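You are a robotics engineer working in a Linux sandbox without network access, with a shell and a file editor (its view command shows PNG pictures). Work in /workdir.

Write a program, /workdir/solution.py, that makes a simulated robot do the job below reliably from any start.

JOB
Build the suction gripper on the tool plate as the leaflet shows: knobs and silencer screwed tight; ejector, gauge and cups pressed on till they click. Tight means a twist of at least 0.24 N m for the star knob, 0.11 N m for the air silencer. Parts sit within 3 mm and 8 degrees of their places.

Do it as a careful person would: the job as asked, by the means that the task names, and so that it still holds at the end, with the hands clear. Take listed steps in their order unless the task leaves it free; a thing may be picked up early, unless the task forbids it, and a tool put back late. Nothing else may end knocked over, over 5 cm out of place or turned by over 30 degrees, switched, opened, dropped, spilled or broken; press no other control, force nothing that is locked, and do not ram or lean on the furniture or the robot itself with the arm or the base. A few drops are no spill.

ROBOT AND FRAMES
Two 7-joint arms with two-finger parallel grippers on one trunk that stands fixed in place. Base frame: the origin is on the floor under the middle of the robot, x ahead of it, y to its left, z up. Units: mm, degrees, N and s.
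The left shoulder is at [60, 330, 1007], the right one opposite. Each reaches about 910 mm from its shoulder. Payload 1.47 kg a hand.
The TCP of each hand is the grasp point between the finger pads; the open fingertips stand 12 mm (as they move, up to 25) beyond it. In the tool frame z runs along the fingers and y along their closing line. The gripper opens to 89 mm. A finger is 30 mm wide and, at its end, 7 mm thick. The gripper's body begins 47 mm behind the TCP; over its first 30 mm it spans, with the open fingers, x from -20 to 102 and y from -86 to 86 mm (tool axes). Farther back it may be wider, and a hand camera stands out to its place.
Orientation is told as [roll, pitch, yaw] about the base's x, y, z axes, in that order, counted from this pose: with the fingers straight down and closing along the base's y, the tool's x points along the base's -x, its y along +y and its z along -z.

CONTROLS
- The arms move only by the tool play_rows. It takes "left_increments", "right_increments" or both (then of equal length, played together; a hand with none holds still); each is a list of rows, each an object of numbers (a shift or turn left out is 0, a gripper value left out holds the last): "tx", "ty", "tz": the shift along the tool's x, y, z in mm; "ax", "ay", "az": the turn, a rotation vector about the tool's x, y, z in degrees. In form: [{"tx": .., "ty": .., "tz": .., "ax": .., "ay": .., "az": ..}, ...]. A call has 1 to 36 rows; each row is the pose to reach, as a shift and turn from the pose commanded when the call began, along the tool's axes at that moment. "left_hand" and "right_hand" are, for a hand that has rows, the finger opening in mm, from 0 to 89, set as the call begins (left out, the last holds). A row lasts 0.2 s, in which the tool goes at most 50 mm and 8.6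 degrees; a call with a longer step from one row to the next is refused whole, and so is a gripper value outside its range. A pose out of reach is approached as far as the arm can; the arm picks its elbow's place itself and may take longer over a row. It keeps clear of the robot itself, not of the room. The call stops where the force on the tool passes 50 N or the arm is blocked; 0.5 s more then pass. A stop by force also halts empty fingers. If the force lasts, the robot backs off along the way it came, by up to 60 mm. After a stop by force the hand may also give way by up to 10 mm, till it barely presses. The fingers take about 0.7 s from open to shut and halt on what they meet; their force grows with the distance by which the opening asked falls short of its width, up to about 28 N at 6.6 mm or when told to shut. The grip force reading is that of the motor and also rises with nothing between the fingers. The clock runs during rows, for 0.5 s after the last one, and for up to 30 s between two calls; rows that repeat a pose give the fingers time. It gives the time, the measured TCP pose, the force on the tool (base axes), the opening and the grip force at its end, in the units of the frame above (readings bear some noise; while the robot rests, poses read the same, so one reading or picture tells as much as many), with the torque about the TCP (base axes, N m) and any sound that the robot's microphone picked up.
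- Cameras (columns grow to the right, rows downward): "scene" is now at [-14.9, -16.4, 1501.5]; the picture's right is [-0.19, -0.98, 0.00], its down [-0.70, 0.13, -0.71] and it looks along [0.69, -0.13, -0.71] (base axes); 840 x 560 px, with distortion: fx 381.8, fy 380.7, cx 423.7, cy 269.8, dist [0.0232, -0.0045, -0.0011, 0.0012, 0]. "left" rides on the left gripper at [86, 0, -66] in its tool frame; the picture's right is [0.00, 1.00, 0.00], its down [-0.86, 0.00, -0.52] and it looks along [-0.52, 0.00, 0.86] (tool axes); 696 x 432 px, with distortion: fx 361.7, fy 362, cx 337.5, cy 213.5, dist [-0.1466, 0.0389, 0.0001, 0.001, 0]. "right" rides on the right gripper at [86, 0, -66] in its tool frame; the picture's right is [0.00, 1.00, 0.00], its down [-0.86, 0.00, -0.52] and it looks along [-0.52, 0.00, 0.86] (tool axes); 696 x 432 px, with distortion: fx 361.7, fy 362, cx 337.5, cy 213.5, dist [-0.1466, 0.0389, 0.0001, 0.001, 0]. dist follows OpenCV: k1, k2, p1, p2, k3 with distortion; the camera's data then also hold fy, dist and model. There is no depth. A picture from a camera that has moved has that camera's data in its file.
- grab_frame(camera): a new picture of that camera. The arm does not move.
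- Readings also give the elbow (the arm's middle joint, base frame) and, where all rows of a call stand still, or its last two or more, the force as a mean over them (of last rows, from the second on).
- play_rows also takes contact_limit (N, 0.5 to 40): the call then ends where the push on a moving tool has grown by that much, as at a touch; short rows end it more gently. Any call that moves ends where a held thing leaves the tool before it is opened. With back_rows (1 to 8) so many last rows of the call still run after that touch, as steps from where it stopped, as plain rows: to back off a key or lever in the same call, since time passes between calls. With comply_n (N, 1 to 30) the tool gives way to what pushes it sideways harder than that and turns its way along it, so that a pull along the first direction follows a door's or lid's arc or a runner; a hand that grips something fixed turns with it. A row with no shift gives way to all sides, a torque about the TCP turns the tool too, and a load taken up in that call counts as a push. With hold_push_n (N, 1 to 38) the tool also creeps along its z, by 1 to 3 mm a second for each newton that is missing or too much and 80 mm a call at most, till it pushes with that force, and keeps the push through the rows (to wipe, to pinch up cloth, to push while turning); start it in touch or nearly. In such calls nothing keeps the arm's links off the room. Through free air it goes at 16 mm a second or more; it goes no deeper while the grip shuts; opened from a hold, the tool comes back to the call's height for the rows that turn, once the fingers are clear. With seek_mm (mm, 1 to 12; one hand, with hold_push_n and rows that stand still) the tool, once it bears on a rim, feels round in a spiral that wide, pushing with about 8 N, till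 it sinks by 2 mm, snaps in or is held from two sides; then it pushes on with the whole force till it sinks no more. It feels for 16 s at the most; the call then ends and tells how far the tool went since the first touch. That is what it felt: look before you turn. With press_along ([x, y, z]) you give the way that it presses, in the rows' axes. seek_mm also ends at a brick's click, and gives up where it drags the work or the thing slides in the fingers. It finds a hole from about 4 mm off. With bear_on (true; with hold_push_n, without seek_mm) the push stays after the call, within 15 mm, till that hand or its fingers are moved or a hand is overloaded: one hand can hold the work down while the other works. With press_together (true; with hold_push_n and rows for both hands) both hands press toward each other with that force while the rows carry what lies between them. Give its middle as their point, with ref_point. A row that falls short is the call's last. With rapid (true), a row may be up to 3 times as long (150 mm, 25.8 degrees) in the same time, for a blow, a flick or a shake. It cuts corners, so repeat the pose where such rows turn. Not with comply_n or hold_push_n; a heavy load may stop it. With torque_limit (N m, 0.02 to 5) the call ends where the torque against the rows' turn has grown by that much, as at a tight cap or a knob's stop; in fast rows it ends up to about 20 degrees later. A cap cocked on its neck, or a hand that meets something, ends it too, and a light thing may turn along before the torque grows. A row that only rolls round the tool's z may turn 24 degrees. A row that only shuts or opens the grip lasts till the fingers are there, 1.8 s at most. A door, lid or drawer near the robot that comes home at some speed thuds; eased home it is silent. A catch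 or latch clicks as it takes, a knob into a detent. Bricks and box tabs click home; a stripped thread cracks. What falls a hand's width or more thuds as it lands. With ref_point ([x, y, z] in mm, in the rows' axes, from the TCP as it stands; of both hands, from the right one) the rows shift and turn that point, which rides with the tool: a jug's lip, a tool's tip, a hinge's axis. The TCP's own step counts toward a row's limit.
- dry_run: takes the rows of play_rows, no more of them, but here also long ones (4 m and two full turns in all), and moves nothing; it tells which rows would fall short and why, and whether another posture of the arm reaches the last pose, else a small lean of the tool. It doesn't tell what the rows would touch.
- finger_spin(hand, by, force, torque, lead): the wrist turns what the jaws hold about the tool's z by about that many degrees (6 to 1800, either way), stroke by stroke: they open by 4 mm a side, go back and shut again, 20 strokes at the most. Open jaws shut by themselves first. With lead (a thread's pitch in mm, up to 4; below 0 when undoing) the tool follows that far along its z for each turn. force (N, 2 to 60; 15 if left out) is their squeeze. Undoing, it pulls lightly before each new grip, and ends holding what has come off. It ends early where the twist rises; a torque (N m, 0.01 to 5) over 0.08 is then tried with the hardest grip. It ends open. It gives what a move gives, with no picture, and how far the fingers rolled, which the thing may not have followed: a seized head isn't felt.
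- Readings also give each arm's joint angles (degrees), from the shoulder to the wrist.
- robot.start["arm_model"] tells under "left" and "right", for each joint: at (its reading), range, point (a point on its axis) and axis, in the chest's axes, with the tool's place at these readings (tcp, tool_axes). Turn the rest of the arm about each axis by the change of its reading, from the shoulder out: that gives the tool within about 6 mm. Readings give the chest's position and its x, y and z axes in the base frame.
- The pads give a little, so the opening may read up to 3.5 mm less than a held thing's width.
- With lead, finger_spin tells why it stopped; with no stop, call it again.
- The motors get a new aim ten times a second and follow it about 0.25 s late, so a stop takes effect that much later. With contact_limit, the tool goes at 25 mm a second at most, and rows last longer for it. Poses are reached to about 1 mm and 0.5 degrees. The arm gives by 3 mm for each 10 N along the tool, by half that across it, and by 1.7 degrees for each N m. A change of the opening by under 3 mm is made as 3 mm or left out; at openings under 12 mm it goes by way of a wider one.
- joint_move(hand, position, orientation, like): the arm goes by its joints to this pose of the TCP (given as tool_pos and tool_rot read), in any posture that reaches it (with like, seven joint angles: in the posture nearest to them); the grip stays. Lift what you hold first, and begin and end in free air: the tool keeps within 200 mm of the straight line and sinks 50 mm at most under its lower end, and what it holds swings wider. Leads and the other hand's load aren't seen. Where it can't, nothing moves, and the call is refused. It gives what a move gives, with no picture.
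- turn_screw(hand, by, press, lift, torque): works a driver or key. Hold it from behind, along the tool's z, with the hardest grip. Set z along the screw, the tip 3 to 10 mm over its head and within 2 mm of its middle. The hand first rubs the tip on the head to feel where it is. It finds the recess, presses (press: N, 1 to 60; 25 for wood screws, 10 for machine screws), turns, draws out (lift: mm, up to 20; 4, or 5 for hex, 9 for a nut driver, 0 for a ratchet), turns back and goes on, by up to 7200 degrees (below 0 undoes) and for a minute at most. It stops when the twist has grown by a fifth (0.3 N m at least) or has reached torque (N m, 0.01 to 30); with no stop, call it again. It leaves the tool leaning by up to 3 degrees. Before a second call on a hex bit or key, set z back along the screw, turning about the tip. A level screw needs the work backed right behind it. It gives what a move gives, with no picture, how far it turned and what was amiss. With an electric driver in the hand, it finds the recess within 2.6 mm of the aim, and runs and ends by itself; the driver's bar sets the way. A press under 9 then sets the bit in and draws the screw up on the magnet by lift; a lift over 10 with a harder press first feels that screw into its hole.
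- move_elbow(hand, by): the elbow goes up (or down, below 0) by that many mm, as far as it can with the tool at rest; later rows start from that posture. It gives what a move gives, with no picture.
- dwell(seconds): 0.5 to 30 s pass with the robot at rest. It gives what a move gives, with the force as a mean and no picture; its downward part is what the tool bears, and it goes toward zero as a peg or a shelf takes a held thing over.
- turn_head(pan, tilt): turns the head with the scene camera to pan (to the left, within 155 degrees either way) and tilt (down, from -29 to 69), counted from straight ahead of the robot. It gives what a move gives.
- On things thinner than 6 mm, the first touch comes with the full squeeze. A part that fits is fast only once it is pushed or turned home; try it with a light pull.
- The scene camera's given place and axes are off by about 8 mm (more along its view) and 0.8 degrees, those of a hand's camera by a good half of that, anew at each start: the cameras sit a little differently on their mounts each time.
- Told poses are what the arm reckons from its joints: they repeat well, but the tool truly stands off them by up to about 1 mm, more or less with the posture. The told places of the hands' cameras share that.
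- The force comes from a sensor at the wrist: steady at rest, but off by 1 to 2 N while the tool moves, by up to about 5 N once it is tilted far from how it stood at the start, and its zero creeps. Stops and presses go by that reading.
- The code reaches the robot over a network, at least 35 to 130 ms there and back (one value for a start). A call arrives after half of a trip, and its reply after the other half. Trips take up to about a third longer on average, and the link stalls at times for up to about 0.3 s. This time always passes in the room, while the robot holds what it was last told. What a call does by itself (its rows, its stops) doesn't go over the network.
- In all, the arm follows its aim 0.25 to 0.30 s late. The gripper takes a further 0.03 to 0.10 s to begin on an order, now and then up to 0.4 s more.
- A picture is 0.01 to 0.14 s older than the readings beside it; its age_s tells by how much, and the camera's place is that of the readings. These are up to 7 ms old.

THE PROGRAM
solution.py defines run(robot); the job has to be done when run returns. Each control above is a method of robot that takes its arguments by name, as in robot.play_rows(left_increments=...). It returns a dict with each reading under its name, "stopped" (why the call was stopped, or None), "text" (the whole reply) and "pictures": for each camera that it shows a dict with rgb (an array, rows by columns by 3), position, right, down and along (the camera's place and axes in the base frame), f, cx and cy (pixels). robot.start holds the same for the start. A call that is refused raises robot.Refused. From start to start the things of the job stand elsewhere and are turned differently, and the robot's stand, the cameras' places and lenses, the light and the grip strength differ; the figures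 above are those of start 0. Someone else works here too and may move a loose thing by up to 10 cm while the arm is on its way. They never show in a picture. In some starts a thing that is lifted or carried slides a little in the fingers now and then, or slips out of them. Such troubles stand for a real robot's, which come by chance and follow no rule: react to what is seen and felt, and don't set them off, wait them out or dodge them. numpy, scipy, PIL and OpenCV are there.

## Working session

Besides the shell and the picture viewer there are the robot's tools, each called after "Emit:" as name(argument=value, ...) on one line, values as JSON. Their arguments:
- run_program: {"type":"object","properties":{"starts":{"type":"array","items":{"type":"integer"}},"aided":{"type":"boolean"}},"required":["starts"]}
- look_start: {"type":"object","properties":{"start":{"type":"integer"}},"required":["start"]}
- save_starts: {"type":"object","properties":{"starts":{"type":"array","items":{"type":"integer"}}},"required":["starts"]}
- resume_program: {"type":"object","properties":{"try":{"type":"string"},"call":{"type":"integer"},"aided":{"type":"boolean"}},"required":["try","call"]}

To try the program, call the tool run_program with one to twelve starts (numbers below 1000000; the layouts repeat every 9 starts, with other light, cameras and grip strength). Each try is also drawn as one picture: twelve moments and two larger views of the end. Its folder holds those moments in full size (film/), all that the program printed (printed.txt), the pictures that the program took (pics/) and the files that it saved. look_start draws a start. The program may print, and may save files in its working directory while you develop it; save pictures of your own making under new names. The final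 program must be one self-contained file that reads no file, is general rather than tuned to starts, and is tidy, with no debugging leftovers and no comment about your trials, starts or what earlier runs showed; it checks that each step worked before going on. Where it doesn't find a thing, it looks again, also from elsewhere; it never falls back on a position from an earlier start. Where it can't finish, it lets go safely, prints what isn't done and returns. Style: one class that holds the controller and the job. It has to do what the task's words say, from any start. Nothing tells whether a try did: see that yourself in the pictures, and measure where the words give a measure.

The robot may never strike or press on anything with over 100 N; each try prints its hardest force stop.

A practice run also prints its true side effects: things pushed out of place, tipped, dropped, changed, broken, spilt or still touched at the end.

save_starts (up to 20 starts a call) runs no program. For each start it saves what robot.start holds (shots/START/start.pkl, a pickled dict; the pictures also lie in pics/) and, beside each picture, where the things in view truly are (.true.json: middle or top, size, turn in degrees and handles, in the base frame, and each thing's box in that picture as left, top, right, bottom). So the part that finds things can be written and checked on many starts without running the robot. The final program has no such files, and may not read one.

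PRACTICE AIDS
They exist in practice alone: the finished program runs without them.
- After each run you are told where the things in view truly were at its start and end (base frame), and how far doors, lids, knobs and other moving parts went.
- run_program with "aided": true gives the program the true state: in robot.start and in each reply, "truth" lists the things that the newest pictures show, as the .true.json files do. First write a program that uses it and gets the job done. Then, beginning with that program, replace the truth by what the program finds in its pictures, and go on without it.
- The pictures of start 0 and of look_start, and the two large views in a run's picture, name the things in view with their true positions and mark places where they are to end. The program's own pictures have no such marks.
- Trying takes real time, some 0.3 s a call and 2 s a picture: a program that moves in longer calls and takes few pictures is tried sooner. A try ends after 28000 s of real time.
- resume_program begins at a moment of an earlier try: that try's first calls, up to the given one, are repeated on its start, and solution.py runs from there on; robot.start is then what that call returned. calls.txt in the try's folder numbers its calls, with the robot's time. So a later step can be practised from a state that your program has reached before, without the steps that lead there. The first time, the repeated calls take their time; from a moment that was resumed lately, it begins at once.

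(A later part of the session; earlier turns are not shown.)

```bash
cd /workdir; cat src/a_head.py src/b_motion.py
```

```text
"""Builds the suction gripper on the tool plate, step by step as its leaflet shows.

Both hands work leaning outward with their cameras on top: that gives the reach for the far
side of the plate, and the cameras then look almost straight down.  Things are found by colour
and measured by fitting the edges of a small solid model to the picture.
Units are mm, degrees, N and N m.  A pose is a pair (position, rotation matrix).
"""
import re
from collections import Counter
from contextlib import suppress
from itertools import product
from types import SimpleNamespace

import cv2
import numpy as np
from scipy.ndimage import gaussian_filter, gaussian_filter1d, map_coordinates
from scipy.spatial import ConvexHull
from scipy.spatial.transform import Rotation

UP = np.array([0.0, 0.0, 1.0])


def turn(vector):
    return Rotation.from_rotvec(vector, degrees=True).as_matrix()


def turn_between(first, second):
    """Rotation vector that takes one orientation to another, in base axes."""
    return Rotation.from_matrix(second @ first.T).as_rotvec(degrees=True)


def lean(heading, tilt):
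    """Tool orientation with the fingers tilted from straight down toward a heading."""
    return turn(heading * UP) @ turn([0, -tilt, 0]) @ np.diag([1.0, -1.0, -1.0])


def upright(position, yaw=0.0):
    return np.array(position, float), turn(yaw * UP)


def chain(first, second):
    return first[0] + first[1] @ second[0], first[1] @ second[1]


def inverse(pose):
    return -pose[1].T @ pose[0], pose[1].T


def shifted(pose, shift):
    return pose[0] + shift, pose[1]


def placed(pose, points):
    return np.asarray(points, float) @ pose[1].T + pose[0]


def about(pose, point, angle):
    """A pose turned about the vertical through a point."""
    rotation = turn(angle * UP)
    return point + rotation @ (pose[0] - point), rotation @ pose[1]


def at_height(pose, height):
    return np.r_[pose[0][:2], height], pose[1]


def apart(first, second):
    """The level distance between two poses."""
    return float(np.linalg.norm(first[0][:2] - second[0][:2]))


def bearing(vector):
    return float(np.degrees(np.arctan2(vector[1], vector[0])))


def yaw_of(pose):
    return bearing(pose[1][:, 0])


def heading_of(tool):
    return bearing(tool[1][:, 1]) + 90


def tilt_of(pose):
    return float(np.degrees(np.arccos(np.clip(pose[1][2, 2], -1, 1))))


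def standing(pose):
    return tilt_of(pose) < 15


def plumb(pose):
    return abs(pose[1][2, 2]) > 0.95


def wrap(angle, period=360.0):
    return (angle + period / 2) % period - period / 2


def box(xs, ys, zs):
    return np.array([(x, y, z) for x in xs for y in ys for z in zs], float)


def rings(*profile, x=0.0, y=0.0):
    """Points on level circles, each given as (radius, height)."""
    angle = np.radians(np.arange(0, 360, 7.5))
    return np.vstack([np.c_[x + r * np.cos(angle), y + r * np.sin(angle), np.full(48, float(z))]
                      for r, z in profile])


def lobe(index):
    """One of the seven lobes of the star knob."""
    angle = np.linspace(-1, 1, 9) * np.pi / 7
    radius = 17 + 1.85 * np.cos(7 * angle) + 0.15 * np.cos(14 * angle)
    angle = angle + index * 2 * np.pi / 7
    rim = np.vstack([np.c_[radius * np.cos(angle), radius * np.sin(angle)], [[0, 0]]])
    return np.vstack([np.c_[rim, np.full(10, z)] for z in (10, 19.5)])


def skeleton(pieces):
    """Points about 3 mm apart along all edges of some convex pieces."""
    points = []
    for piece in pieces:
        corners = piece[ConvexHull(piece, qhull_options="QJ").simplices]
        for first, second in zip(corners.reshape(-1, 3), np.roll(corners, 1, axis=1).reshape(-1, 3)):
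            points.append(np.linspace(first, second, 2 + int(np.linalg.norm(second - first) / 3)))
    points = np.vstack(points)
    return points[np.unique(np.floor(points / 4), axis=0, return_index=True)[1]]


def fingertip(gap):
    """How far the fingertips stand beyond the TCP; they swing on 55 mm links."""
    return 24.3 - 55 + np.sqrt(55 ** 2 - (gap / 2 - 9) ** 2)


# The parts' dimensions, from the middle of their undersides.
PLATE_HEIGHT, FRAME_HEIGHT = 45.0, 7.0
STUD_X, STUD_TOP, PIN_Y, PIN_TOP = 70.0, 26.0, 45.0, 12.0
ARM_TOP, ROD_X, NUT_TOP, ROD_TOP = 16.0, 97.0, 21.0, 75.0
EJECTOR_TOP, GAUGE_X, SILENCER_X = 26.0, -29.0, 25.0

# A model lists convex pieces: (points, paint, role).  The outline of a "body" or a "floor" shows
# where no other body covers it, a "mark" is a patch on a top face and a "sole" one on an underside,
# and a "screen" hides them all.
MODELS = {
    "plate": [(box((-86.8, 86.8), (-65, 65), (0,)), "light", "floor"),
              (box((-17.4, 17.4), (-48.3, 48.3), (0, FRAME_HEIGHT)), "dark", "body"),
              (box((-14, 14), (-63.1, -51), (0,)), "red", "floor")]
    + [(rings((4, 0), (4, top), x=x, y=y), None, "screen") for x in (-STUD_X, STUD_X)
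       for y, top in ((-PIN_Y, PIN_TOP), (0, STUD_TOP), (PIN_Y, PIN_TOP))],
    "ejector": [(box((-44, 44), (-13.5, 13.5), (0.5, EJECTOR_TOP - 0.3)), "vivid", "body"),
                (box((37, 45), (-14, 14), (8, EJECTOR_TOP)), "red", "body"),
                (box((37, 45), (-14, 14), (EJECTOR_TOP,)), "red", "mark")]
    + [(rings(*profile, x=x), "yellow", role) for x, r, top in ((GAUGE_X, 3.4, 38), (SILENCER_X, 4.5, 34))
       for profile, role in (([(r, EJECTOR_TOP), (r, top)], "body"), ([(r, top)], "mark"))],
    "arm": [(box((-115, 115), (-15, 15), (0, ARM_TOP)), "yellow", "body")]
    + [(rings((r, ARM_TOP), x=x), "dark", "mark") for x, r in ((-PIN_Y, 4.2), (0, 4.5), (PIN_Y, 4.2))]
    + [(rings(*profile, x=x), None, "screen") for x in (-ROD_X, ROD_X)
       for profile in (((9, ARM_TOP), (9, NUT_TOP)), ((4, NUT_TOP), (4, ROD_TOP)))],
    "knob": [(lobe(index), "black", "body") for index in range(7)]
    + [(rings((8.7, 0), (8.7, 8)), "black", "body"), (rings((13, 19.5), (13, 22)), None, "body"),
       (rings((4.2, 22)), "pit", "mark")],
    "silencer": [(rings((11.8, 39)), "light", "mark"), (rings((12.3, 0), (12.3, 38.5)), None, "body")],
    "gauge": [(rings((16.8, 26)), "light", "mark"), (rings((17.7, 10), (17.7, 25.5)), None, "body"),
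              (rings((9.5, 0), (9.5, 10)), None, "body")],
    "bush": [(rings((9.5, 0), (9.5, 16)), "yellow", "body"), (rings((5.1, 16)), "pit", "mark")],
    "spring": [(rings((8, 1.5), (8, 24.5)), "green", "body")],
    "cup": [(rings((23.85, 39.5), (22, 29), (21, 20)), "black", "body"),
            (rings((11, 0), (11, 15)), None, "body")],
}

# How the parts look when they have fallen over.
FALLEN_MODELS = {
    "ejector": MODELS["ejector"],
    "arm": MODELS["arm"][:1] + [(points, "odd", "body") for points, _, _ in MODELS["arm"][4:]],
    "knob": MODELS["knob"] + [(rings((5.2, 0)), "pit", "sole")],
    "silencer": [(rings((12.4, 0), (12.4, 10)), "yellow", "body"), (rings((12, 10), (12, 39)), "odd", "body"),
                 (rings((12.4, 0)), "yellow", "sole"), (rings((6, 0)), "pit", "sole")],
    "gauge": [(rings((9.9, 0), (9.9, 12)), "yellow", "body"), (rings((17.9, 12), (17.9, 25)), "odd", "body"),
              (rings((9.9, 0)), "yellow", "sole"), (rings((4.6, 0)), "pit", "sole"),
              (rings((16.8, 26)), "light", "mark")],
    "bush": MODELS["bush"] + [(rings((5.1, 0)), "pit", "sole")],
    "spring": [(rings((7.3, 0.5), (7.3, 25.5)), "green", "body")],
    "cup": [(rings(*profile), "black", "body") for profile in (
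        ((24, 39.5), (16, 33)), ((16, 33), (22, 28), (16, 23)), ((16, 23), (21, 19), (15, 14.5)))]
    + [(rings((11, 0), (11, 14.5)), None, "body"), (rings((11, 0)), "bright", "sole")],
}

SOLIDS = {name: [points for points, _, role in model if role in ("body", "screen")] for name, model in MODELS.items()}
SOLIDS["plate"] += [box((-87, 87), (-65, 65), (-12, 0)), rings((62, -PLATE_HEIGHT), (62, -12))]
SKELETONS = {name: skeleton(pieces) for name, pieces in SOLIDS.items()}

# For each kind of part: its colour seen from above; its width between
# the pads, its height, the height of the fingers' lowest corner on it and the hand's tilts to choose
# from; and the height of its underside over the plate where it lands on a rim,
# where it first stops when it has found its way, and where it is home.
PARTS = {row[0]: SimpleNamespace(**dict(zip(
    ("name", "paint", "width", "height", "low", "tilts", "rim", "entry", "seat"), row)),
    round=row[0] not in ("ejector", "arm")) for row in (
    ("ejector", "blue", 28, 26, 12.5, (40,), FRAME_HEIGHT, 2.0, 0.0),
    ("arm", "yellow", 30, 16, 2.5, (25,), STUD_TOP, 0.0, 0.0),
    ("knob", "black", 35, 22, 4.0, (35, 40), STUD_TOP, 23.7, ARM_TOP),
    ("silencer", "light", 24.5, 40, 12.0, (35, 45, 55), 34.0, 31.0, EJECTOR_TOP),
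    ("gauge", "light", 35, 26, 6.0, (35, 45, 55), 38.0, 35.4, EJECTOR_TOP),
    ("bush", "yellow", 19, 16, 2.0, (40, 35, 45, 25), ROD_TOP, NUT_TOP, NUT_TOP),
    ("spring", "green", 17, 26, 4.0, (40, 35, 45, 25), ROD_TOP, 37.0, 37.0),
    ("cup", "black", 45, 40, 14.0, (40, 35, 45, 25), ROD_TOP, 73.3, 63.0))}

# For each kind of part when it has fallen: the colour to look for, the rolls about its x at which
# it comes to rest, and the stems by which it is turned upright (their x, span in z and thickness).
FALLS = {row[0]: SimpleNamespace(**dict(zip(("paint", "rolls", "stems", "span", "width"), row[1:]))) for row in (
    ("ejector", "blue", (90, -90), (GAUGE_X,), (27, 38), 8),
    ("arm", "yellow", (90, -90), (-ROD_X, ROD_X), (28, 58), 8),
    ("knob", "black", (46, 90, 180), (0,), (9, 21), 35),
    ("silencer", "yellow", (90, 180), (0,), (5, 35), 24.5),
    ("gauge", "yellow", (50, 90, 180), (0,), (11, 25), 35),
    ("bush", "yellow", (90,), (0,), (1, 15), 19),
    ("spring", "green", (90,), (0,), (2, 24), 17),
    ("cup", "black", (62, 87, 180), (0,), (18, 40), 45))}

# For each thread: the strokes that it takes, the twist that ends a quick stroke, and the step
# and the twist with which it is then made tight.
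THREADS = {"knob": SimpleNamespace(strokes=27, snug=0.2, step=6.0, firm=0.34),
           "silencer": SimpleNamespace(strokes=13, snug=0.15, step=3.0, firm=0.2)}
STROKE = 3 * 180 / 7    # leaves the star knob's lobes square to the fingers for the next stroke

# The leaflet's steps: each part with its pose on the plate.
STEPS = [(name, upright([x, y, PARTS[name].seat], yaw)) for name, x, y, yaw in (
    [("ejector", 0, 0, -90)]
    + [(name, x, 0, -90) for name in ("arm", "knob") for x in (STUD_X, -STUD_X)]
    + [("silencer", 0, -SILENCER_X, 0), ("gauge", 0, -GAUGE_X, -135)]
    + [(name, x, y, 0) for name in ("bush", "spring", "cup") for x in (STUD_X, -STUD_X) for y in (ROD_X, -ROD_X)])]

# Offsets at which a part is tried when it lands on a rim.
SEARCH = [np.zeros(3)] + [turn(360 * k / count * UP) @ [radius, 0, 0]
                          for radius, count in ((1.6, 5), (3.0, 9)) for k in range(count)]

# Where the bench is looked over from: ahead, outward and up from the plate, inward heading and tilt.
NEAR_LOOKOUTS = [(ahead, 280, 200, 0, 33) for ahead in (50, -60, -170)]
FAR_LOOKOUTS = ([(ahead, outward, 200, 0, 33) for ahead, outward in ((-40, 60), (80, 180), (-170, 90), (-170, 450),
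                                                                     (20, 450))]
                + [(-20, 200, 90, 70, 55), (-200, 40, 90, 0, 55), (60, 190, 110, 45, 55)])

# The spots on the bench, in the plate's frame, to which a part may be moved to make room round it.
SPOTS = box(range(-170, 31, 20), np.r_[-470:-129:20, 130:471:20], (-PLATE_HEIGHT,))
BENCH_ASIDE = 635.0       # what lies farther aside from the plate is not on this bench
LEAFLET_AHEAD = 125.0     # nothing is carried past the plate farther ahead than this, where the leaflet stands
SQUASH = {"cup": 10.0}    # how far a soft part gives in the grip

# How well a pixel matches a paint, from a picture in which the bench is (1, 1, 1),
# and the score above which it belongs to a patch of that paint.
PAINTS = {
    "light": (lambda r, g, b, grey: grey - 1 + (r + b) / 2 - g, 0.16),
    "dark": (lambda r, g, b, grey: 1 - grey, 0.42),
    "black": (lambda r, g, b, grey: 1 - grey - 3 * np.maximum(np.maximum(g, b) - r - 0.06, 0), 0.42),
    "pit": (lambda r, g, b, grey: -0.6 * np.log(grey + 0.05), None),
    "bright": (lambda r, g, b, grey: grey, None),
    "odd": (lambda r, g, b, grey: np.abs(grey - 1) + np.abs(r - g) + np.abs(b - g), 0.42),
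    "yellow": (lambda r, g, b, grey: (np.minimum(r, 1.25 * g) - b) / (grey + 0.3), 0.22),
    "green": (lambda r, g, b, grey: np.minimum(g - r, 2 * (g - b)) / (grey + 0.3), 0.17),
    "blue": (lambda r, g, b, grey: (b - r) / (grey + 0.3), 0.3),
    "red": (lambda r, g, b, grey: (r - g) / (grey + 0.3), 0.3),
    "vivid": (lambda r, g, b, grey: np.abs(b - r) / (grey + 0.3), None),
}

HIDDEN = 0.45    # what a pixel that can't be seen counts for in a mask of one paint

SHOULDER = {"left": np.array([60.0, 330.0, 1007.0]), "right": np.array([60.0, -330.0, 1007.0])}
WRIST_BACK, WRIST_OFFSET = 247.0, 76.0
EASY_REACH, FULL_REACH = 620.0, 640.0    # from the shoulder to the wrist
JOINT_EASE = np.array([120, np.inf, 120, np.inf, 110, 30, 150])    # the angle at which a joint adds 1 to the strain
EASY, STRAINED = 2.0, 5.0
PLAY, ROOM = 9.0, 10.0    # the fingers' extra opening round a part; the clearance worth having
MARGIN = 12.0             # how far the hand and its load keep from things on their way
SAG = 10.0                # and how far the load may have slid down unnoticed
SIDE = {"left": 1, "right": -1}
NOMINAL_MOUNT = (np.array([86.0, 0.0, -66.0]), turn(90 * UP) @ turn([-31.12, 0, 0]))
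ROW_KEYS = ("tx", "ty", "tz", "ax", "ay", "az")


def middle_of(name, pose):
    return placed(pose, [0, 0, PARTS[name].height / 2])


def bottom_of(name, pose):
    """The height of a part's lowest point."""
    return pose[0][2] if standing(pose) else min(placed(pose, points)[:, 2].min() for points in SOLIDS[name])


def resting(name, rotation, anchor, point, level):
    """The pose of a part that rests on a level with its own point anchor over a point."""
    pose = np.r_[point[:2] - (rotation @ anchor)[:2], 0], rotation
    return shifted(pose, (level - bottom_of(name, pose)) * UP)


def cloud(things):
    """Points on some things, given as (name, pose)."""
    return np.vstack([placed(pose, SKELETONS[name]) for name, pose in things])


def hand_boxes(gap):
    """One finger and the hand's body, as boxes (lowest corner, highest corner) in the tool frame."""
    tip, sections = fingertip(gap), ((15, 7, 0, 18), (15, 12, 18, 38), (17, 22, 38, 48), (18, 34, 48, 72))
    finger = [((-wide, gap / 2, tip - back), (wide, gap / 2 + thick, tip - front))
              for wide, thick, front, back in sections]
    body = [((-20, -gap / 2 - 42, -77), (102, gap / 2 + 42, -47)), ((-45, -60, -260), (105, 60, -77))]
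    return np.array(finger + body)


class Thing:
    """A part that lies about."""

    def __init__(self, name, pose):
        self.name, self.pose = name, pose


class Trouble(Exception):
    """A step did not work out."""


class OutOfReach(Trouble):
    """The arm fell short of a pose."""
< truncated lines 323-330 >
...oth arms and does the job."""

    def __init__(self, robot):
        self.robot = robot
        self.state = robot.start
        self.aim = {hand: self.tool(hand) for hand in SIDE}
        self.arms = {hand: SimpleNamespace(**{key: np.array(value) for key, value in arm.items()})
                     for hand, arm in robot.start["arm_model"].items()}
        self.mount = {hand: NOMINAL_MOUNT for hand in SIDE}
        self.plates = {}                # the plate's pose as each hand's camera measures it
        self.hand = "right"             # the hand at work
        self.load = None                # the part that it holds
        self.loose = []                 # the parts seen lying about
        self.fitted = []                # (name, pose on the plate) of the parts put on
        self.done = 0                   # the number of steps finished
        self.clue = None                # where a part was last let go of, lost or missed
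        self.tumbled = set()            # the kinds of part of which one may have fallen over
        self.written_off = Counter()    # the parts that a full search has not found
        self.misses = []                # (name, pose) of the parts that weren't there, or couldn't be got at
        self.balked = []                # the tool poses at which taking a part has failed
        self.bare = np.zeros(len(SPOTS), bool)    # the spots where bare bench has been seen
        self.clicked = False            # whether the part that was brought last has been heard to click home
        self.strokes = 0                # the strokes with which it has been screwed
        self.sprung = None              # the tool's pose when a push fit was heard to spring open

    @property
    def plate(self):
        return self.plates[self.hand]

    @property
    def bench(self):
        return self.plate[0][2] - PLATE_HEIGHT

    def assembly(self, steps=None):
        """The plate and the parts put on so far, or in some steps, as (name, pose in the base frame)."""
        return [("plate", self.plate)] + [(name, chain(self.plate, pose)) for name, pose in steps or self.fitted]

    def stock(self, but=None):
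        """The loose parts, save one, as (name, pose)."""
        return [(thing.name, thing.pose) for thing in self.loose if thing is not but]

    # ---------------------------------------------------------------- moving

    def tool(self, hand=None):
        hand = hand or self.hand
        angles = Rotation.from_euler("xyz", self.state[hand + "_tool_rot"], degrees=True)
        return np.array(self.state[hand + "_tool_pos"], float), angles.as_matrix() @ np.diag([-1.0, 1.0, -1.0])

    def gap(self, hand=None):
        return float(self.state[(hand or self.hand) + "_finger_gap"])

    def force(self):
        return np.array(self.state[self.hand + "_ft_force"], float)

    def twist(self, point):
        """The torque on the tool about the vertical through a point."""
        return self.state[self.hand + "_wrist_torque"][2] + np.cross(self.tool()[0] - point, self.force())[2] / 1000

    @property
    def here(self):
        return self.aim[self.hand]

    @staticmethod
    def line(start, end, step=35.0, swing=7.0):
        """Poses from start to end, no more than step mm and swing degrees apart."""
        shift, rotation = end[0] - start[0], turn_between(start[1], end[1])
        count = int(np.ceil(max(np.linalg.norm(shift) / step, np.linalg.norm(rotation) / swing, 1)))
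        return [(start[0] + shift * k / count, turn(rotation * k / count) @ start[1]) for k in range(1, count + 1)]

    def through(self, start, poses, step=35.0, rest=0):
        """Poses from a start through some others in straight lines, with rest repeats of each of those."""
        return [each for first, second in zip([start, *poses], poses)
                for each in self.line(first, second, step) + [second] * rest]

    def rows(self, hand, path):
        steps = [chain(inverse(self.aim[hand]), pose) for pose in path]
        return [dict(zip(ROW_KEYS, np.r_[shift, turn_between(np.eye(3), rotation)].tolist()))
                for shift, rotation in steps]

    def call(self, control, **order):
        try:
            return getattr(self.robot, control)(**order)
        except self.robot.Refused as refusal:
            raise Trouble(f"a move was refused ({refusal})") from refusal

    def play(self, paths, gap=None, **options):
        """Plays a list of tool poses for each hand in paths; returns why it stopped, or None."""
        count = max(len(path) for path in paths.values())
        paths = {hand: path + path[-1:] * (count - len(path)) for hand, path in paths.items()}
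        if gap is not None:
            options.update({hand + "_hand": float(gap) for hand in paths})
        for first in range(0, count, 36):
            rows = {hand + "_increments": self.rows(hand, path[first:first + 36]) for hand, path in paths.items()}
            self.state = self.call("play_rows", **rows, **options)
            for sound in re.findall("snap|click|pop", "".join(re.findall("heard:.*", self.state["text"]))):
                self.clicked = sound != "pop"
                self.sprung = self.sprung if self.clicked else self.tool()
            stopped, short = self.state["stopped"], "hand out of reach" in self.state["text"]
            for hand, path in paths.items():
                start, end, tool = self.aim[hand], path[first:first + 36][-1], self.tool(hand)
                way = end[0] - start[0]
                if stopped and "row's line" in stopped and np.allclose(start[1], end[1], atol=1e-3):
                    self.aim[hand] = shifted(start, way * (way @ (tool[0] - start[0])) / max(way @ way, 1e-9))
                else:
                    self.aim[hand] = tool if stopped or short else end
            if stopped and "left the tool" in stopped:
                raise self.slipped()
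            if short:
                raise OutOfReach("a pose is out of reach")
            if stopped:
                return stopped
        return None

    def slipped(self):
        """Takes note that the load has been lost; returns the trouble to raise."""
        self.tumbled |= {self.load.name} if self.load else set()
        self.load, self.clue = None, self.tool()[0]
        return Trouble("a part slipped out of the fingers")

    def go(self, *poses, gap=None, step=35.0, rest=1):
        """Goes through poses in straight lines, staying rest rows at each; nothing should stop it."""
        stopped = self.play({self.hand: self.through(self.here, poses, step, rest)}, gap)
        if stopped:
            raise Trouble("a move was " + stopped.split(";")[0])

    def feel(self, shift, limit=4.0, step=3.0):
        """Moves straight by a shift, or until it touches something; tells whether it did."""
        return bool(self.play({self.hand: self.line(self.here, shifted(self.here, shift), step)},
                              contact_limit=limit))

    def set_gap(self, gap):
        self.play({self.hand: [self.here] * 2}, gap)

    def settle(self, pose):
        """Goes to a pose in free air and works off what error is left."""
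        self.go(pose, step=15)
        if np.linalg.norm(self.tool()[0] - pose[0]) > 2.5:
            self.aim[self.hand] = self.tool()
            self.go(pose)
        for _ in range(3):
            error, twist = pose[0] - self.tool()[0], turn_between(self.tool()[1], pose[1])
            if np.linalg.norm(error) < 0.35 and np.linalg.norm(twist) < 0.35:
                break
            if np.linalg.norm(error) > 4:
                raise Trouble("the hand is held off its pose")
            self.go((self.here[0] + 0.8 * error, turn(0.8 * twist) @ self.here[1]))

    # ---------------------------------------------------------------- travelling

    def kinematics(self, angles):
        """The tool's pose at some joint angles, and how it moves with each joint (m and rad for a rad)."""
        arm, pose, joints = self.arms[self.hand], upright(self.state["chest position"]), []
        for point, axis, rotation in zip(arm.point, arm.axis, turn(arm.axis * (angles - arm.at)[:, None])):
            joints.append((placed(pose, point), pose[1] @ axis))
            pose = chain(pose, (point - rotation @ point, rotation))
        tool, (points, axes) = chain(pose, (arm.tcp, arm.tool_axes.T)), np.swapaxes(joints, 0, 1)
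        return tool, np.c_[np.cross(axes, tool[0] - points) / 1000, axes].T

    def postures(self, path):
        """The joint angles with which the arm would follow some poses, up to where it would fall short."""
        angles = np.array(self.state[self.hand + "_joint angles"], float)
        tool, slopes = self.kinematics(angles)
        for pose in path:
            for _ in range(12):
                error = np.r_[(pose[0] - tool[0]) / 1000, np.radians(turn_between(tool[1], pose[1]))]
                if np.linalg.norm(error) < 0.002:
                    break
                step = np.degrees(slopes.T @ np.linalg.solve(slopes @ slopes.T + 1e-4 * np.eye(6), error))
                angles = np.clip(angles + step / max(np.abs(step).max() / 17, 1), *self.arms[self.hand].range.T)
                tool, slopes = self.kinematics(angles)
            else:
                return
            yield angles

    def strain(self, route, sequel):
        """How far a route and the moves after it would wind up the arm, and how fast its joints would turn."""
        path = self.through(route[-1], sequel)
        postures = np.array(list(self.postures(route + path)))
        if len(postures) < len(route + path):
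            return np.inf
        wound = postures[len(route) - 1:] / JOINT_EASE
        wound[:, 5] = np.minimum(wound[:, 5], 0)
        haste = max(np.abs(np.diff(postures, axis=0)).max() - 25, 0) / 20
        return (wound ** 2).sum(axis=1).max() + haste ** 2 + len(route) / 100

    def detours(self, pose):
        """The ways to turn the hand on the spot; each leads past the straight wrist on another side."""
        outward = bearing(pose[0] - SHOULDER[self.hand])
        turns = [[], [(heading_of(pose), 10)]]
        turns += [[(outward + aside, 48), (outward + aside, 10)] for aside in (50, -50, 0)]
        detours = [[(pose[0], lean(heading, tilt)) for heading, tilt in each] for each in turns]
        return [detour for detour in detours if all(self.reaches(self.hand, each) for each in detour)]

    def route(self, poses, gap, points):
        """Steps by way of some poses to over the last one, as high as some points on the way ask for."""
        step = 20.0 if self.load else 35.0
        stops = self.through(at_height(self.here, 0), [at_height(pose, 0) for pose in [self.here] + poses], step)
        for index, stop in enumerate(stops[1:-1] if self.load else [], 1):
            front = placed(chain(stop, self.load.grip), SKELETONS[self.load.name])[:, 0].max()
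            stops[index] = shifted(stop, (min(self.plate[0][0] + LEAFLET_AHEAD - front, 0), 0, 0))
        heights = np.array([self.headroom(stop, gap, points) for stop in stops])
        heights[0], heights[-1] = max(heights[0], self.here[0][2]), max(heights[-1], poses[-1][0][2])
        rows = np.arange(len(stops))
        heights = (heights - step * np.abs(rows - rows[:, None])).max(axis=1)
        heights = np.minimum(np.maximum.accumulate(heights), np.maximum.accumulate(heights[::-1])[::-1])
        return [at_height(stop, height) for stop, height in zip(stops, heights)]

    def feasible(self, path):
        """Whether the arm can follow some poses from its present posture."""
        rows = self.rows(self.hand, path[::-1][::1 + len(path) // 37][::-1])
        return "fall short" not in self.call("dry_run", **{self.hand + "_increments": rows})["text"]

    def easiest_route(self, goal, gap, sequel):
        """The route to over a pose that strains the arm least, or little enough, as (strain, route)."""
        points, options = cloud(self.assembly() + self.stock()), []
        ways = [first + last[::-1] for first, last in product(self.detours(self.here), self.detours(goal))]
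        for way in sorted(ways, key=len):
            route = self.route(way + [goal], gap, points)
            strain = self.strain(route, sequel)
            if strain >= EASY:
                options.append((strain, route))
            elif self.feasible(route + sequel):
                return strain, route
        options = sorted(options, key=lambda option: option[0])[:5]
        return next((option for option in options if self.feasible(option[1] + sequel)), (np.inf, None))

    def travel(self, goal, gap=None, land=True, sequel=()):
        """Goes to a pose, or as near over it as is safe, so that the arm can go on through some more poses."""
        wish = goal, max(self.gap(), gap or 0), [goal] * land + list(sequel)
        strain, route = self.easiest_route(*wish)
        if strain > STRAINED and not self.load:
            self.unwind()
            strain, route = self.easiest_route(*wish)
        if route is None:
            raise OutOfReach("no route was found")
        if (gap or 0) > self.gap() + 3 and route[0][0][2] > self.here[0][2] + 5:
            self.go(route[0])
        self.go(route[0], *route, route[-1], *[goal if land else route[-1]] * 2, gap=gap,
                step=30 if self.load else 50, rest=0)

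    def unwind(self):
        """Draws the empty hand up and back into free air, and from there to rest."""
        position, high = self.here[0], self.bench + 260
        square = about(self.here, position, bearing(position - SHOULDER[self.hand]) - heading_of(self.here))
        for pose in (shifted(self.here, 50 * UP), at_height(square, max(position[2] + 50, high - 80)),
                     (np.r_[min(position[0], 600), position[1], high], square[1])):
            with suppress(OutOfReach):
                self.go(pose, step=25)
        if self.here[0][2] < high - 80:
            raise OutOfReach("the arm can't get clear")
        self.swing_to_rest()

    def swing_to_rest(self):
        """Goes to rest by the arm's joints, which end near the middles of their ranges."""
        position, rotation = self.rest_pose(self.hand)
        angles = Rotation.from_matrix(rotation @ np.diag([-1.0, 1.0, -1.0])).as_euler("xyz", degrees=True)
        self.state = self.call("joint_move", hand=self.hand, position=position.tolist(), orientation=angles.tolist(),
                               like=[0, 0, 0, 125, 0, 25, 0])
        self.aim[self.hand] = self.tool()

    @staticmethod
    def rest_pose(hand):
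        return np.array([560.0, 350.0 * SIDE[hand], 1010.0]), lean(0, 31)

    def park(self):
        if self.hand in self.plates and np.linalg.norm(self.here[0] - self.rest_pose(self.hand)[0]) > 5:
            self.travel(self.rest_pose(self.hand))

    def use(self, hand):
        """Puts a hand to work, with the other one out of its way."""
        if hand != self.hand:
            self.park()
            self.hand = hand
```

```bash
cd /workdir; cat src/c_vision.py
```

```text
    # ---------------------------------------------------------------- seeing

    def look(self):
        """Takes a picture with the working hand's camera."""
        shot = self.robot.grab_frame(camera=self.hand)["pictures"][self.hand]
        return self.make_view(self.hand, shot, self.tool(), self.gap())

    @staticmethod
    def make_view(hand, shot, tool, gap):
        image = shot["rgb"].astype(np.float32)
        pixels = image[::4, ::4].reshape(-1, 3)
        grey = pixels.mean(axis=1)
        plain = (grey > 0.6 * np.percentile(grey, 70)) & (np.ptp(pixels, axis=1) < 0.35 * grey)
        image /= np.median(pixels[plain] if plain.sum() > 100 else pixels, axis=0) + 1e-3
        small = cv2.resize(image, None, fx=0.125, fy=0.125, interpolation=cv2.INTER_AREA)
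        grey, level = small.mean(axis=2), 1.0
        for low, high in ((0.6, 1.35), (0.75, 1.12)):
            plain = ((np.ptp(small, axis=2) < 0.08 * grey) & (grey > low * level) & (grey < high * level)) * 1.0
            level = (gaussian_filter(grey * plain, 6) + 0.01) / (gaussian_filter(plain, 6) + 0.01)
        image /= cv2.resize(level, image.shape[1::-1])[..., None]
        matrix = np.array([[shot["f"], 0, shot["cx"]], [0, shot.get("fy", shot["f"]), shot["cy"]], [0, 0, 1.0]])
        return SimpleNamespace(hand=hand, image=image, matrix=matrix, tool=tool, gap=gap, scores={},
                               lens=np.array(shot.get("dist", [0] * 5), float))

    @staticmethod
    def score(view, paint):
        if paint not in view.scores:
            view.scores[paint] = PAINTS[paint][0](*np.moveaxis(view.image, 2, 0), view.image.mean(axis=2))
        return view.scores[paint]

    def camera(self, view):
        return chain(view.tool, self.mount[view.hand])

    @staticmethod
    def flatten(camera, points):
        """Where points appear to an ideal pinhole camera."""
        local = (points - camera[0]) @ camera[1]
        return local[:, :2] / np.maximum(local[:, 2:], 5.0)

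    @staticmethod
    def pixels(view, flat):
        k1, k2, p1, p2, k3 = view.lens
        x, y = flat.T
        r2 = x * x + y * y
        gain = 1 + np.minimum(r2, 2.5) * (k1 + np.minimum(r2, 2.5) * (k2 + r2 * k3))
        bent = np.c_[x * gain + 2 * p1 * x * y + p2 * (r2 + 2 * x * x),
                     y * gain + p1 * (r2 + 2 * y * y) + 2 * p2 * x * y]
        return bent * np.diag(view.matrix)[:2] + view.matrix[:2, 2]

    def in_frame(self, view, point):
        flat = self.flatten(self.camera(view), point[None])
        share = self.pixels(view, flat) / view.image.shape[1::-1]
        return np.linalg.norm(flat) < 1.3 and np.all(np.abs(share - 0.5) < 0.47)

    def on_level(self, view, pixels, height):
        """Where the rays through some pixels meet a level plane."""
        flat = cv2.undistortPointsIter(np.array(pixels, float).reshape(-1, 1, 2), view.matrix, view.lens,
                                       None, None, (cv2.TERM_CRITERIA_COUNT, 20, 0)).reshape(-1, 2)
        origin, axes = self.camera(view)
        rays = np.c_[flat, np.ones(len(flat))] @ axes.T
        return origin + rays * ((height - origin[2]) / np.minimum(rays[:, 2], -0.05))[:, None]

    def cover(self, view, pieces, margin):
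        """A mask of the pixels that convex pieces (in the base frame) cover."""
        mask = np.zeros(view.image.shape[:2], np.uint8)
        for piece in pieces:
            hull = cv2.convexHull(self.flatten(self.camera(view), piece).astype(np.float32))[:, 0]
            steps = np.linspace(0, 1, 6, endpoint=False)[:, None]
            rim = (hull[:, None] + steps * (np.roll(hull, -1, axis=0) - hull)[:, None]).reshape(-1, 2)
            cv2.fillPoly(mask, [np.clip(self.pixels(view, rim), -5000, 5000).round().astype(np.int32)], 1)
        return cv2.dilate(mask, np.ones((2 * margin + 1,) * 2, np.uint8)) > 0

    def blind(self, view, others=(), level=0.0):
        """The pixels hidden by the fingers and by what stands over a level of other things, given as (name, pose)."""
        fingers = [placed(view.tool, box(*bounds.T) * (1, side, 1))
                   for bounds in hand_boxes(view.gap)[:4] for side in (1, -1)]
        pieces = [placed(pose, points) for name, pose in others for points in SOLIDS[name]]
        return self.cover(view, fingers + [piece for piece in pieces if piece[:, 2].max() > level + 3], 2)

    def outline(self, view, model, pose):
        """Samples on a model's edges: model points, their pixels, outward normals and paints."""
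        camera = self.camera(view)
        flats = [self.flatten(camera, placed(pose, points)) for points, _, _ in model]
        orders = [cv2.convexHull(flat.astype(np.float32), returnPoints=False)[:, 0] for flat in flats]
        hulls = [flat[order] for flat, order in zip(flats, orders)]
        sides = [np.roll(hull, -1, axis=0) - hull for hull in hulls]
        lengths = [np.linalg.norm(side, axis=1) + 1e-12 for side in sides]
        outward = [side[:, ::-1] * (1, -1) / length[:, None] for side, length in zip(sides, lengths)]
        focal = view.matrix[0, 0]
        samples = []
        for index, (points, paint, role) in enumerate(model):
            sight = camera[0] - placed(pose, points[0])
            facing = sight @ pose[1][:, 2] / np.linalg.norm(sight) * {"mark": 1, "sole": -1}.get(role, 0)
            if paint is None or role in ("mark", "sole") and facing < 0.3:
                continue
            ends = np.cumsum(lengths[index])
            count = int(np.clip(ends[-1] * focal / 3, 12, 240))
            along = (np.arange(count) + 0.5) / count * ends[-1]
            edge = np.searchsorted(ends, along)
            share = (1 - (ends[edge] - along) / lengths[index][edge])[:, None]
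            first, second = points[orders[index]][edge], points[np.roll(orders[index], -1)][edge]
            spots = first + share * (second - first)
            flat = self.flatten(camera, placed(pose, spots))
            shown = np.ones(count, bool)
            for other, (_, _, other_role) in enumerate(model):
                if other != index and (other_role == "screen" or other_role == "body" and not facing):
                    outside = ((flat[:, None] - hulls[other]) * outward[other]).sum(axis=2).max(axis=1)
                    shown &= outside * focal > (2.0 if other_role == "screen" else 0.3)
            at = self.pixels(view, flat)
            normal = outward[index][edge]
            tangent = self.pixels(view, flat + 1e-3 * normal[:, ::-1] * (-1, 1)) - at
            normal = tangent[:, ::-1] * (1, -1) / np.linalg.norm(tangent, axis=1)[:, None]
            samples.append((spots[shown], at[shown], normal[shown], paint))
        return samples

    def edges(self, view, model, pose, blind, reach):
        """Finds the picture's edge within reach pixels of each visible sample of a model."""
        height, width = blind.shape

        def visible(at):
            column, row = at.round().astype(int).T
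            inside = (column > 3) & (column < width - 4) & (row > 3) & (row < height - 4)
            return inside & ~blind[np.clip(row, 0, height - 1), np.clip(column, 0, width - 1)]

        steps = np.arange(-reach - 1, reach + 1.01, 0.5)
        found, total = [np.zeros((0, 7))], 0
        for spots, at, normal, paint in self.outline(view, model, pose):
            keep = visible(at) & (np.linalg.norm(spots[:, :2], axis=1) < 130)
            spots, at, normal = spots[keep], at[keep], normal[keep]
            total += len(at)
            if not len(at):
                continue
            line = at[:, None] + steps[:, None] * normal[:, None]
            across = (normal[:, ::-1] * (-1, 1))[:, None]
            profile = np.mean([map_coordinates(self.score(view, paint), np.moveaxis(line + k * across, 2, 0)[::-1],
                                               order=1, mode="nearest") for k in (-1, 0, 1)], axis=0)
            fall = gaussian_filter1d(profile[:, :-2] - profile[:, 2:], 1.0, axis=1)
            peak = 1 + np.argmax(fall[:, 1:-1] * (1 - 0.3 * (steps[2:-2] / reach) ** 2), axis=1)
            before, top, after = (fall[np.arange(len(at)), peak + k] for k in (-1, 0, 1))
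            offset = steps[peak + 1] + np.clip(0.25 * (before - after) / np.minimum(before - 2 * top + after, -1e-9),
                                               -0.5, 0.5)
            edge = at + offset[:, None] * normal
            good = (top > 0.03) & (np.abs(offset) < reach) & visible(edge)
            found.append(np.c_[spots, edge, normal][good])
        return np.vstack(found), total

    def misfit(self, view, camera, pose, found):
        at = self.pixels(view, self.flatten(camera, placed(pose, found[:, :3])))
        return ((at - found[:, 3:5]) * found[:, 5:]).sum(axis=1)

    @staticmethod
    def solve(residual, start, slack, scale):
        """Robust Gauss-Newton fit; slack holds the prior deviation of each unknown (0: fixed)."""
        free = np.flatnonzero(slack)
        values = np.array(start, float)
        for _ in range(4):
            errors = residual(values)
            slopes = np.array([(residual(values + 0.01 * np.eye(len(values))[k]) - errors) / 0.01 for k in free]).T
            weights = 1 / (1 + (errors / scale) ** 2) ** 2
            prior = np.asarray(slack, float)[free] ** -2
            normal = slopes.T @ (weights[:, None] * slopes) + np.diag(prior)
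            values[free] -= np.linalg.solve(normal, slopes.T @ (weights * errors) + prior * values[free])
        return values

    def fit(self, view, model, guess, slack, blind, reach=8):
        """Fits a model's pose to a picture; slack is (x, y, z, roll, pitch, yaw) in level axes along its x.

        The result holds the pose, the share of its visible outline that lies on an edge in the
        picture (support), a finer measure of the same (closeness) and the number of visible samples.
        """
        camera, axes = self.camera(view), turn(yaw_of(guess) * UP)

        def moved(values):
            return guess[0] + axes @ values[:3], turn(axes @ values[3:]) @ guess[1]

        values = np.zeros(6)
        for span in [span for span in (24, 16, 12, 8, 5, 3) if span <= reach] + [2.5]:
            found, total = self.edges(view, model, moved(values), blind, span)
            if len(found) < 8:
                return SimpleNamespace(pose=guess, support=0.0, seen=total, found=found, closeness=0.0)
            values = self.solve(lambda v: self.misfit(view, camera, moved(v), found), values, slack, span / 2)
        errors = np.abs(self.misfit(view, camera, moved(values), found))
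        return SimpleNamespace(pose=moved(values), support=np.sum(errors < 1.2) / total, seen=total, found=found,
                               closeness=np.exp(-errors ** 2).sum() / total)

    def painted(self, view, paint):
        return cv2.GaussianBlur(self.score(view, paint), (0, 0), 1.0) > PAINTS[paint][1]

    def patches(self, view, paint, blind):
        """Contours of the patches of one paint, each with a flag for being partly hidden."""
        blind = blind.copy()
        blind[:2], blind[-2:], blind[:, :2], blind[:, -2:] = True, True, True, True
        mask = (self.painted(view, paint) & ~blind).astype(np.uint8)
        near = cv2.dilate(blind.astype(np.uint8), np.ones((3, 3), np.uint8))
        contours = cv2.findContours(mask, cv2.RETR_LIST, cv2.CHAIN_APPROX_NONE)[0]
        return [(contour[:, 0], bool(near[contour[:, 0, 1], contour[:, 0, 0]].any()))
                for contour in contours if cv2.contourArea(contour, oriented=True) < -40]

    @staticmethod
    def rectangle(points):
        """Middle, length, width and bearing of the smallest rectangle round level points."""
        middle, (first, second), angle = cv2.minAreaRect(points[:, :2].astype(np.float32))
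        return np.array(middle), max(first, second), min(first, second), angle + (90 if second > first else 0)

    def paint_at(self, view, paint, points):
        at = self.pixels(view, self.flatten(self.camera(view), np.atleast_2d(points)))
        return map_coordinates(self.score(view, paint), at.T[::-1], order=1, mode="constant")

    def spot_plate(self, view):
        """The tool plate in a picture, by its black frame and red mark; None if it isn't there."""
        origin = self.camera(view)[0]
        blind, best = self.blind(view), None
        for contour, cut in self.patches(view, "dark", blind):
            middle, length, width, angle = self.rectangle(self.on_level(view, contour, origin[2] - 100))
            if cut or not 2.2 < length / max(width, 1e-3) < 3.2 or not 15 < length < 130:
                continue
            top = origin + (np.r_[middle, origin[2] - 100] - origin) * 97.5 / length
            for yaw in (angle - 90, angle + 90):
                guess = upright(top - UP * FRAME_HEIGHT / 2, yaw)
                if self.paint_at(view, "red", placed(guess, [0, -57, 0]))[0] > 0.2:
                    fit = self.fit(view, MODELS["plate"], guess, (10, 10, 10, 0.5, 0.5, 5), blind)
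                    if fit.support > (best.support if best else 0.55):
                        best = fit
        return best

    def fit_loose(self, view, name, guess, blind):
        """Fits a part that rests somewhere."""
        guesses = [guess]
        if name in self.tumbled and (180 in FALLS[name].rolls if plumb(guess) else round(tilt_of(guess)) == 90):
            guesses.append(chain(guess, (PARTS[name].height * UP, turn([180, 0, 0]))))
        if name == "knob" and plumb(guess):
            guesses = [chain(each, upright([0, 0, 0], yaw)) for each in guesses for yaw in (0, 13, 26, 39)]
        if name == "arm":    # its long edges fit however far it is slid along them
            guesses = [chain(guess, upright([along, 0, 0])) for along in sorted(range(-105, 106, 7), key=abs)]
        slack = (8, 8, 0, 0, 0, 0 if plumb(guess) and PARTS[name].round and name != "knob" else 10)
        fits = [self.fit(view, (MODELS if standing(each) else FALLEN_MODELS)[name], each, slack, blind)
                for each in guesses]
        best = max(fits, key=self.evidence)
        if name == "gauge" and standing(best.pose):
            if self.paint_at(view, "yellow", placed(best.pose, rings((7.5, 26)))).mean() > 0.1:
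                return fits[-1 if standing(guess) else 0]    # its brass stem points up
            best.pose = self.read_needle(view, best.pose)
        return best

    def match(self, view, model, paint, pose, mask, bounds):
        """Slides a model's silhouette over a box in a mask of its paint; returns the best score and pixel shift."""
        camera = self.camera(view)
        pieces = sorted([(placed(pose, points), shade) for points, shade, _ in model],
                        key=lambda piece: -np.linalg.norm(piece[0].mean(axis=0) - camera[0]))
        shapes = [self.pixels(view, self.flatten(camera, points)).round().astype(np.int32) for points, _ in pieces]
        painted = np.vstack([shape for shape, (_, shade) in zip(shapes, pieces) if shade == paint])
        corner, size = painted.min(axis=0) - 4, np.ptp(painted, axis=0) + 9
        if size.max() > 900:
            return 0.0, np.zeros(2)
        labels = np.zeros(size[::-1], np.uint8)
        for shape, (_, shade) in zip(shapes, pieces):
            cv2.fillConvexPoly(labels, cv2.convexHull(shape - corner), {paint: 1, None: 2, "pit": 2}.get(shade, 0))
        inside = labels == 1
        ring = (cv2.dilate(inside.astype(np.uint8), np.ones((9, 9), np.uint8)) > 0) & (labels == 0)
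        weights = inside / max(inside.sum(), 40) - 0.6 * ring / max(ring.sum(), 1)
        first, extent = np.array(bounds[:2]) - size // 2, np.array(bounds[2:]) + size
        window = cv2.warpAffine(mask, np.c_[np.eye(2), -first], extent.tolist(), borderValue=HIDDEN)
        _, score, _, best = cv2.minMaxLoc(cv2.matchTemplate(window, weights.astype(np.float32), cv2.TM_CCORR))
        return score, first + best - corner

    def guesses(self, view, contour, mask, name, level, fallen):
        """The poses in which a standing, or a fallen, part might make some of a patch: (score, name, pose)."""
        part = PARTS[name]
        paint, model = (FALLS[name].paint, FALLEN_MODELS[name]) if fallen else (part.paint, MODELS[name])
        model = [(points, paint if shade == "vivid" else shade, role) for points, shade, role in model]
        painted = np.vstack([points for points, shade, _ in model if shade == paint])
        anchor = (painted.min(axis=0) + painted.max(axis=0)) / 2
        for roll in FALLS[name].rolls if fallen else (0,):
            lying = resting(name, turn([roll, 0, 0]), anchor, np.zeros(3), level)
            height = placed(lying, anchor)[2]
            middle, length, _, angle = self.rectangle(self.on_level(view, contour, height))
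            if length < 0.3 * np.ptp(painted, axis=0).max() or not self.within_reach(np.r_[middle, level]):
                continue
            if level > self.bench and np.any(np.abs(placed(inverse(self.plate), np.r_[middle, 0])[:2]) > (100, 78)):
                continue
            at = self.pixels(view, self.flatten(self.camera(view), np.r_[middle, height][None]))
            yaws = (angle, angle + 180) if not part.round else range(0, 360, 20) if roll % 180 else (0,)
            for yaw in yaws[:1] if name == "arm" else yaws:
                pose = chain(upright(np.r_[middle, 0], yaw), lying)
                score, shift = self.match(view, model, paint, pose, mask, cv2.boundingRect(contour))
                yield score, name, shifted(pose, self.on_level(view, at + shift, height)[0] - np.r_[middle, height])

    def identify(self, view, contour, paint, kinds, level, blind):
        """The part that best explains a patch of one paint, as (name, pose); None if none does."""
        mask = np.where(blind, HIDDEN, self.painted(view, paint)).astype(np.float32)
        guesses = sorted([guess for name, fallen in kinds
                          for guess in self.guesses(view, contour, mask, name, level, fallen)],
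                         key=lambda guess: -guess[0])
        tried, fits = Counter(), []
        for score, name, guess in guesses:
            tried[name, round(tilt_of(guess))] += 1
            if score > max(0.5, guesses[0][0] - 0.25) and tried[name, round(tilt_of(guess))] <= 4:
                fits.append((name, self.fit_loose(view, name, guess, blind)))
        fits = [(name, fit) for name, fit in fits
                if fit.seen >= 20 and self.convincing(name, fit) and self.stands_out(view, name, fit.pose, blind)]
        name, fit = max(fits, key=lambda pair: self.evidence(pair[1]), default=(None, None))
        return fit and (name, fit.pose)

    def spot(self, view, names, level, known):
        """The parts of some kinds that rest on a level and aren't known yet, as (name, pose)."""
        found, blind = [], self.blind(view, known, level) if names else None
        for paint in PAINTS:
            kinds = [(name, False) for name in names if PARTS[name].paint == paint]
            kinds += [(name, True) for name in names if FALLS[name].paint == paint and name in self.tumbled]
            for contour, _ in self.patches(view, paint, blind) if kinds else ():
                for _ in range(3):
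                    hit = self.identify(view, contour, paint, kinds, level, blind)
                    if hit:
                        found.append(hit)
                        blind = blind | self.blind(view, [hit], level)
                    if not hit or blind[contour[:, 1], contour[:, 0]].mean() > 0.75:
                        break
        return found

    @staticmethod
    def evidence(fit):
        return (fit.closeness - 0.4) * fit.seen

    @staticmethod
    def convincing(name, fit):
        return fit.seen >= 15 and fit.support > (0.65 if standing(fit.pose) and name != "spring" else 0.55)

    def stands_out(self, view, name, pose, blind):
        """Whether it is mostly plain ground that shows round a part, and not the leaflet's warmer paper."""
        pieces = [placed(pose, points) for points in SOLIDS[name]]
        ring = self.cover(view, pieces, 12) & ~self.cover(view, pieces, 3) & ~blind
        return (np.sum(self.painted(view, "odd") & ring) < 0.27 * ring.sum()
                and (bottom_of(name, pose) > self.bench + 10 or np.median(self.score(view, "red")[ring]) < 0.025))

    def read_needle(self, view, pose):
        """The gauge's pose, turned so that its x runs along the red needle."""
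        def redness(yaw):
            return self.paint_at(view, "red", placed(upright(pose[0], yaw), box(range(5, 14), (0,), (26,)))).sum()

        return upright(pose[0], max(range(-180, 180, 2), key=redness))

    def calibrate(self, sightings, height=None):
        """Finds the camera's true mount and the plate's pose from several views; returns the misfit in pixels."""
        start = upright(np.mean([fit.pose[0] for _, fit in sightings], axis=0), yaw_of(sightings[0][1].pose))
        start = at_height(start, height or start[0][2])

        def unpack(values):
            return (chain(start, upright(values[:3], values[3])),
                    chain(NOMINAL_MOUNT, (values[4:7], turn(values[7:]))))

        def residual(values):
            plate, mount = unpack(values)
            return np.concatenate([self.misfit(view, chain(view.tool, mount), plate, fit.found)
                                   for view, fit in sightings])

        values = np.zeros(10)
        for scale in (30, 5, 1):
            values = self.solve(residual, values, (30, 30, 0 if height else 30, 5, 3, 3, 4, 0.2, 0.2, 0.2), scale)
        self.plates[self.hand], self.mount[self.hand] = unpack(values)
        return float(np.median(np.abs(residual(values))))
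```

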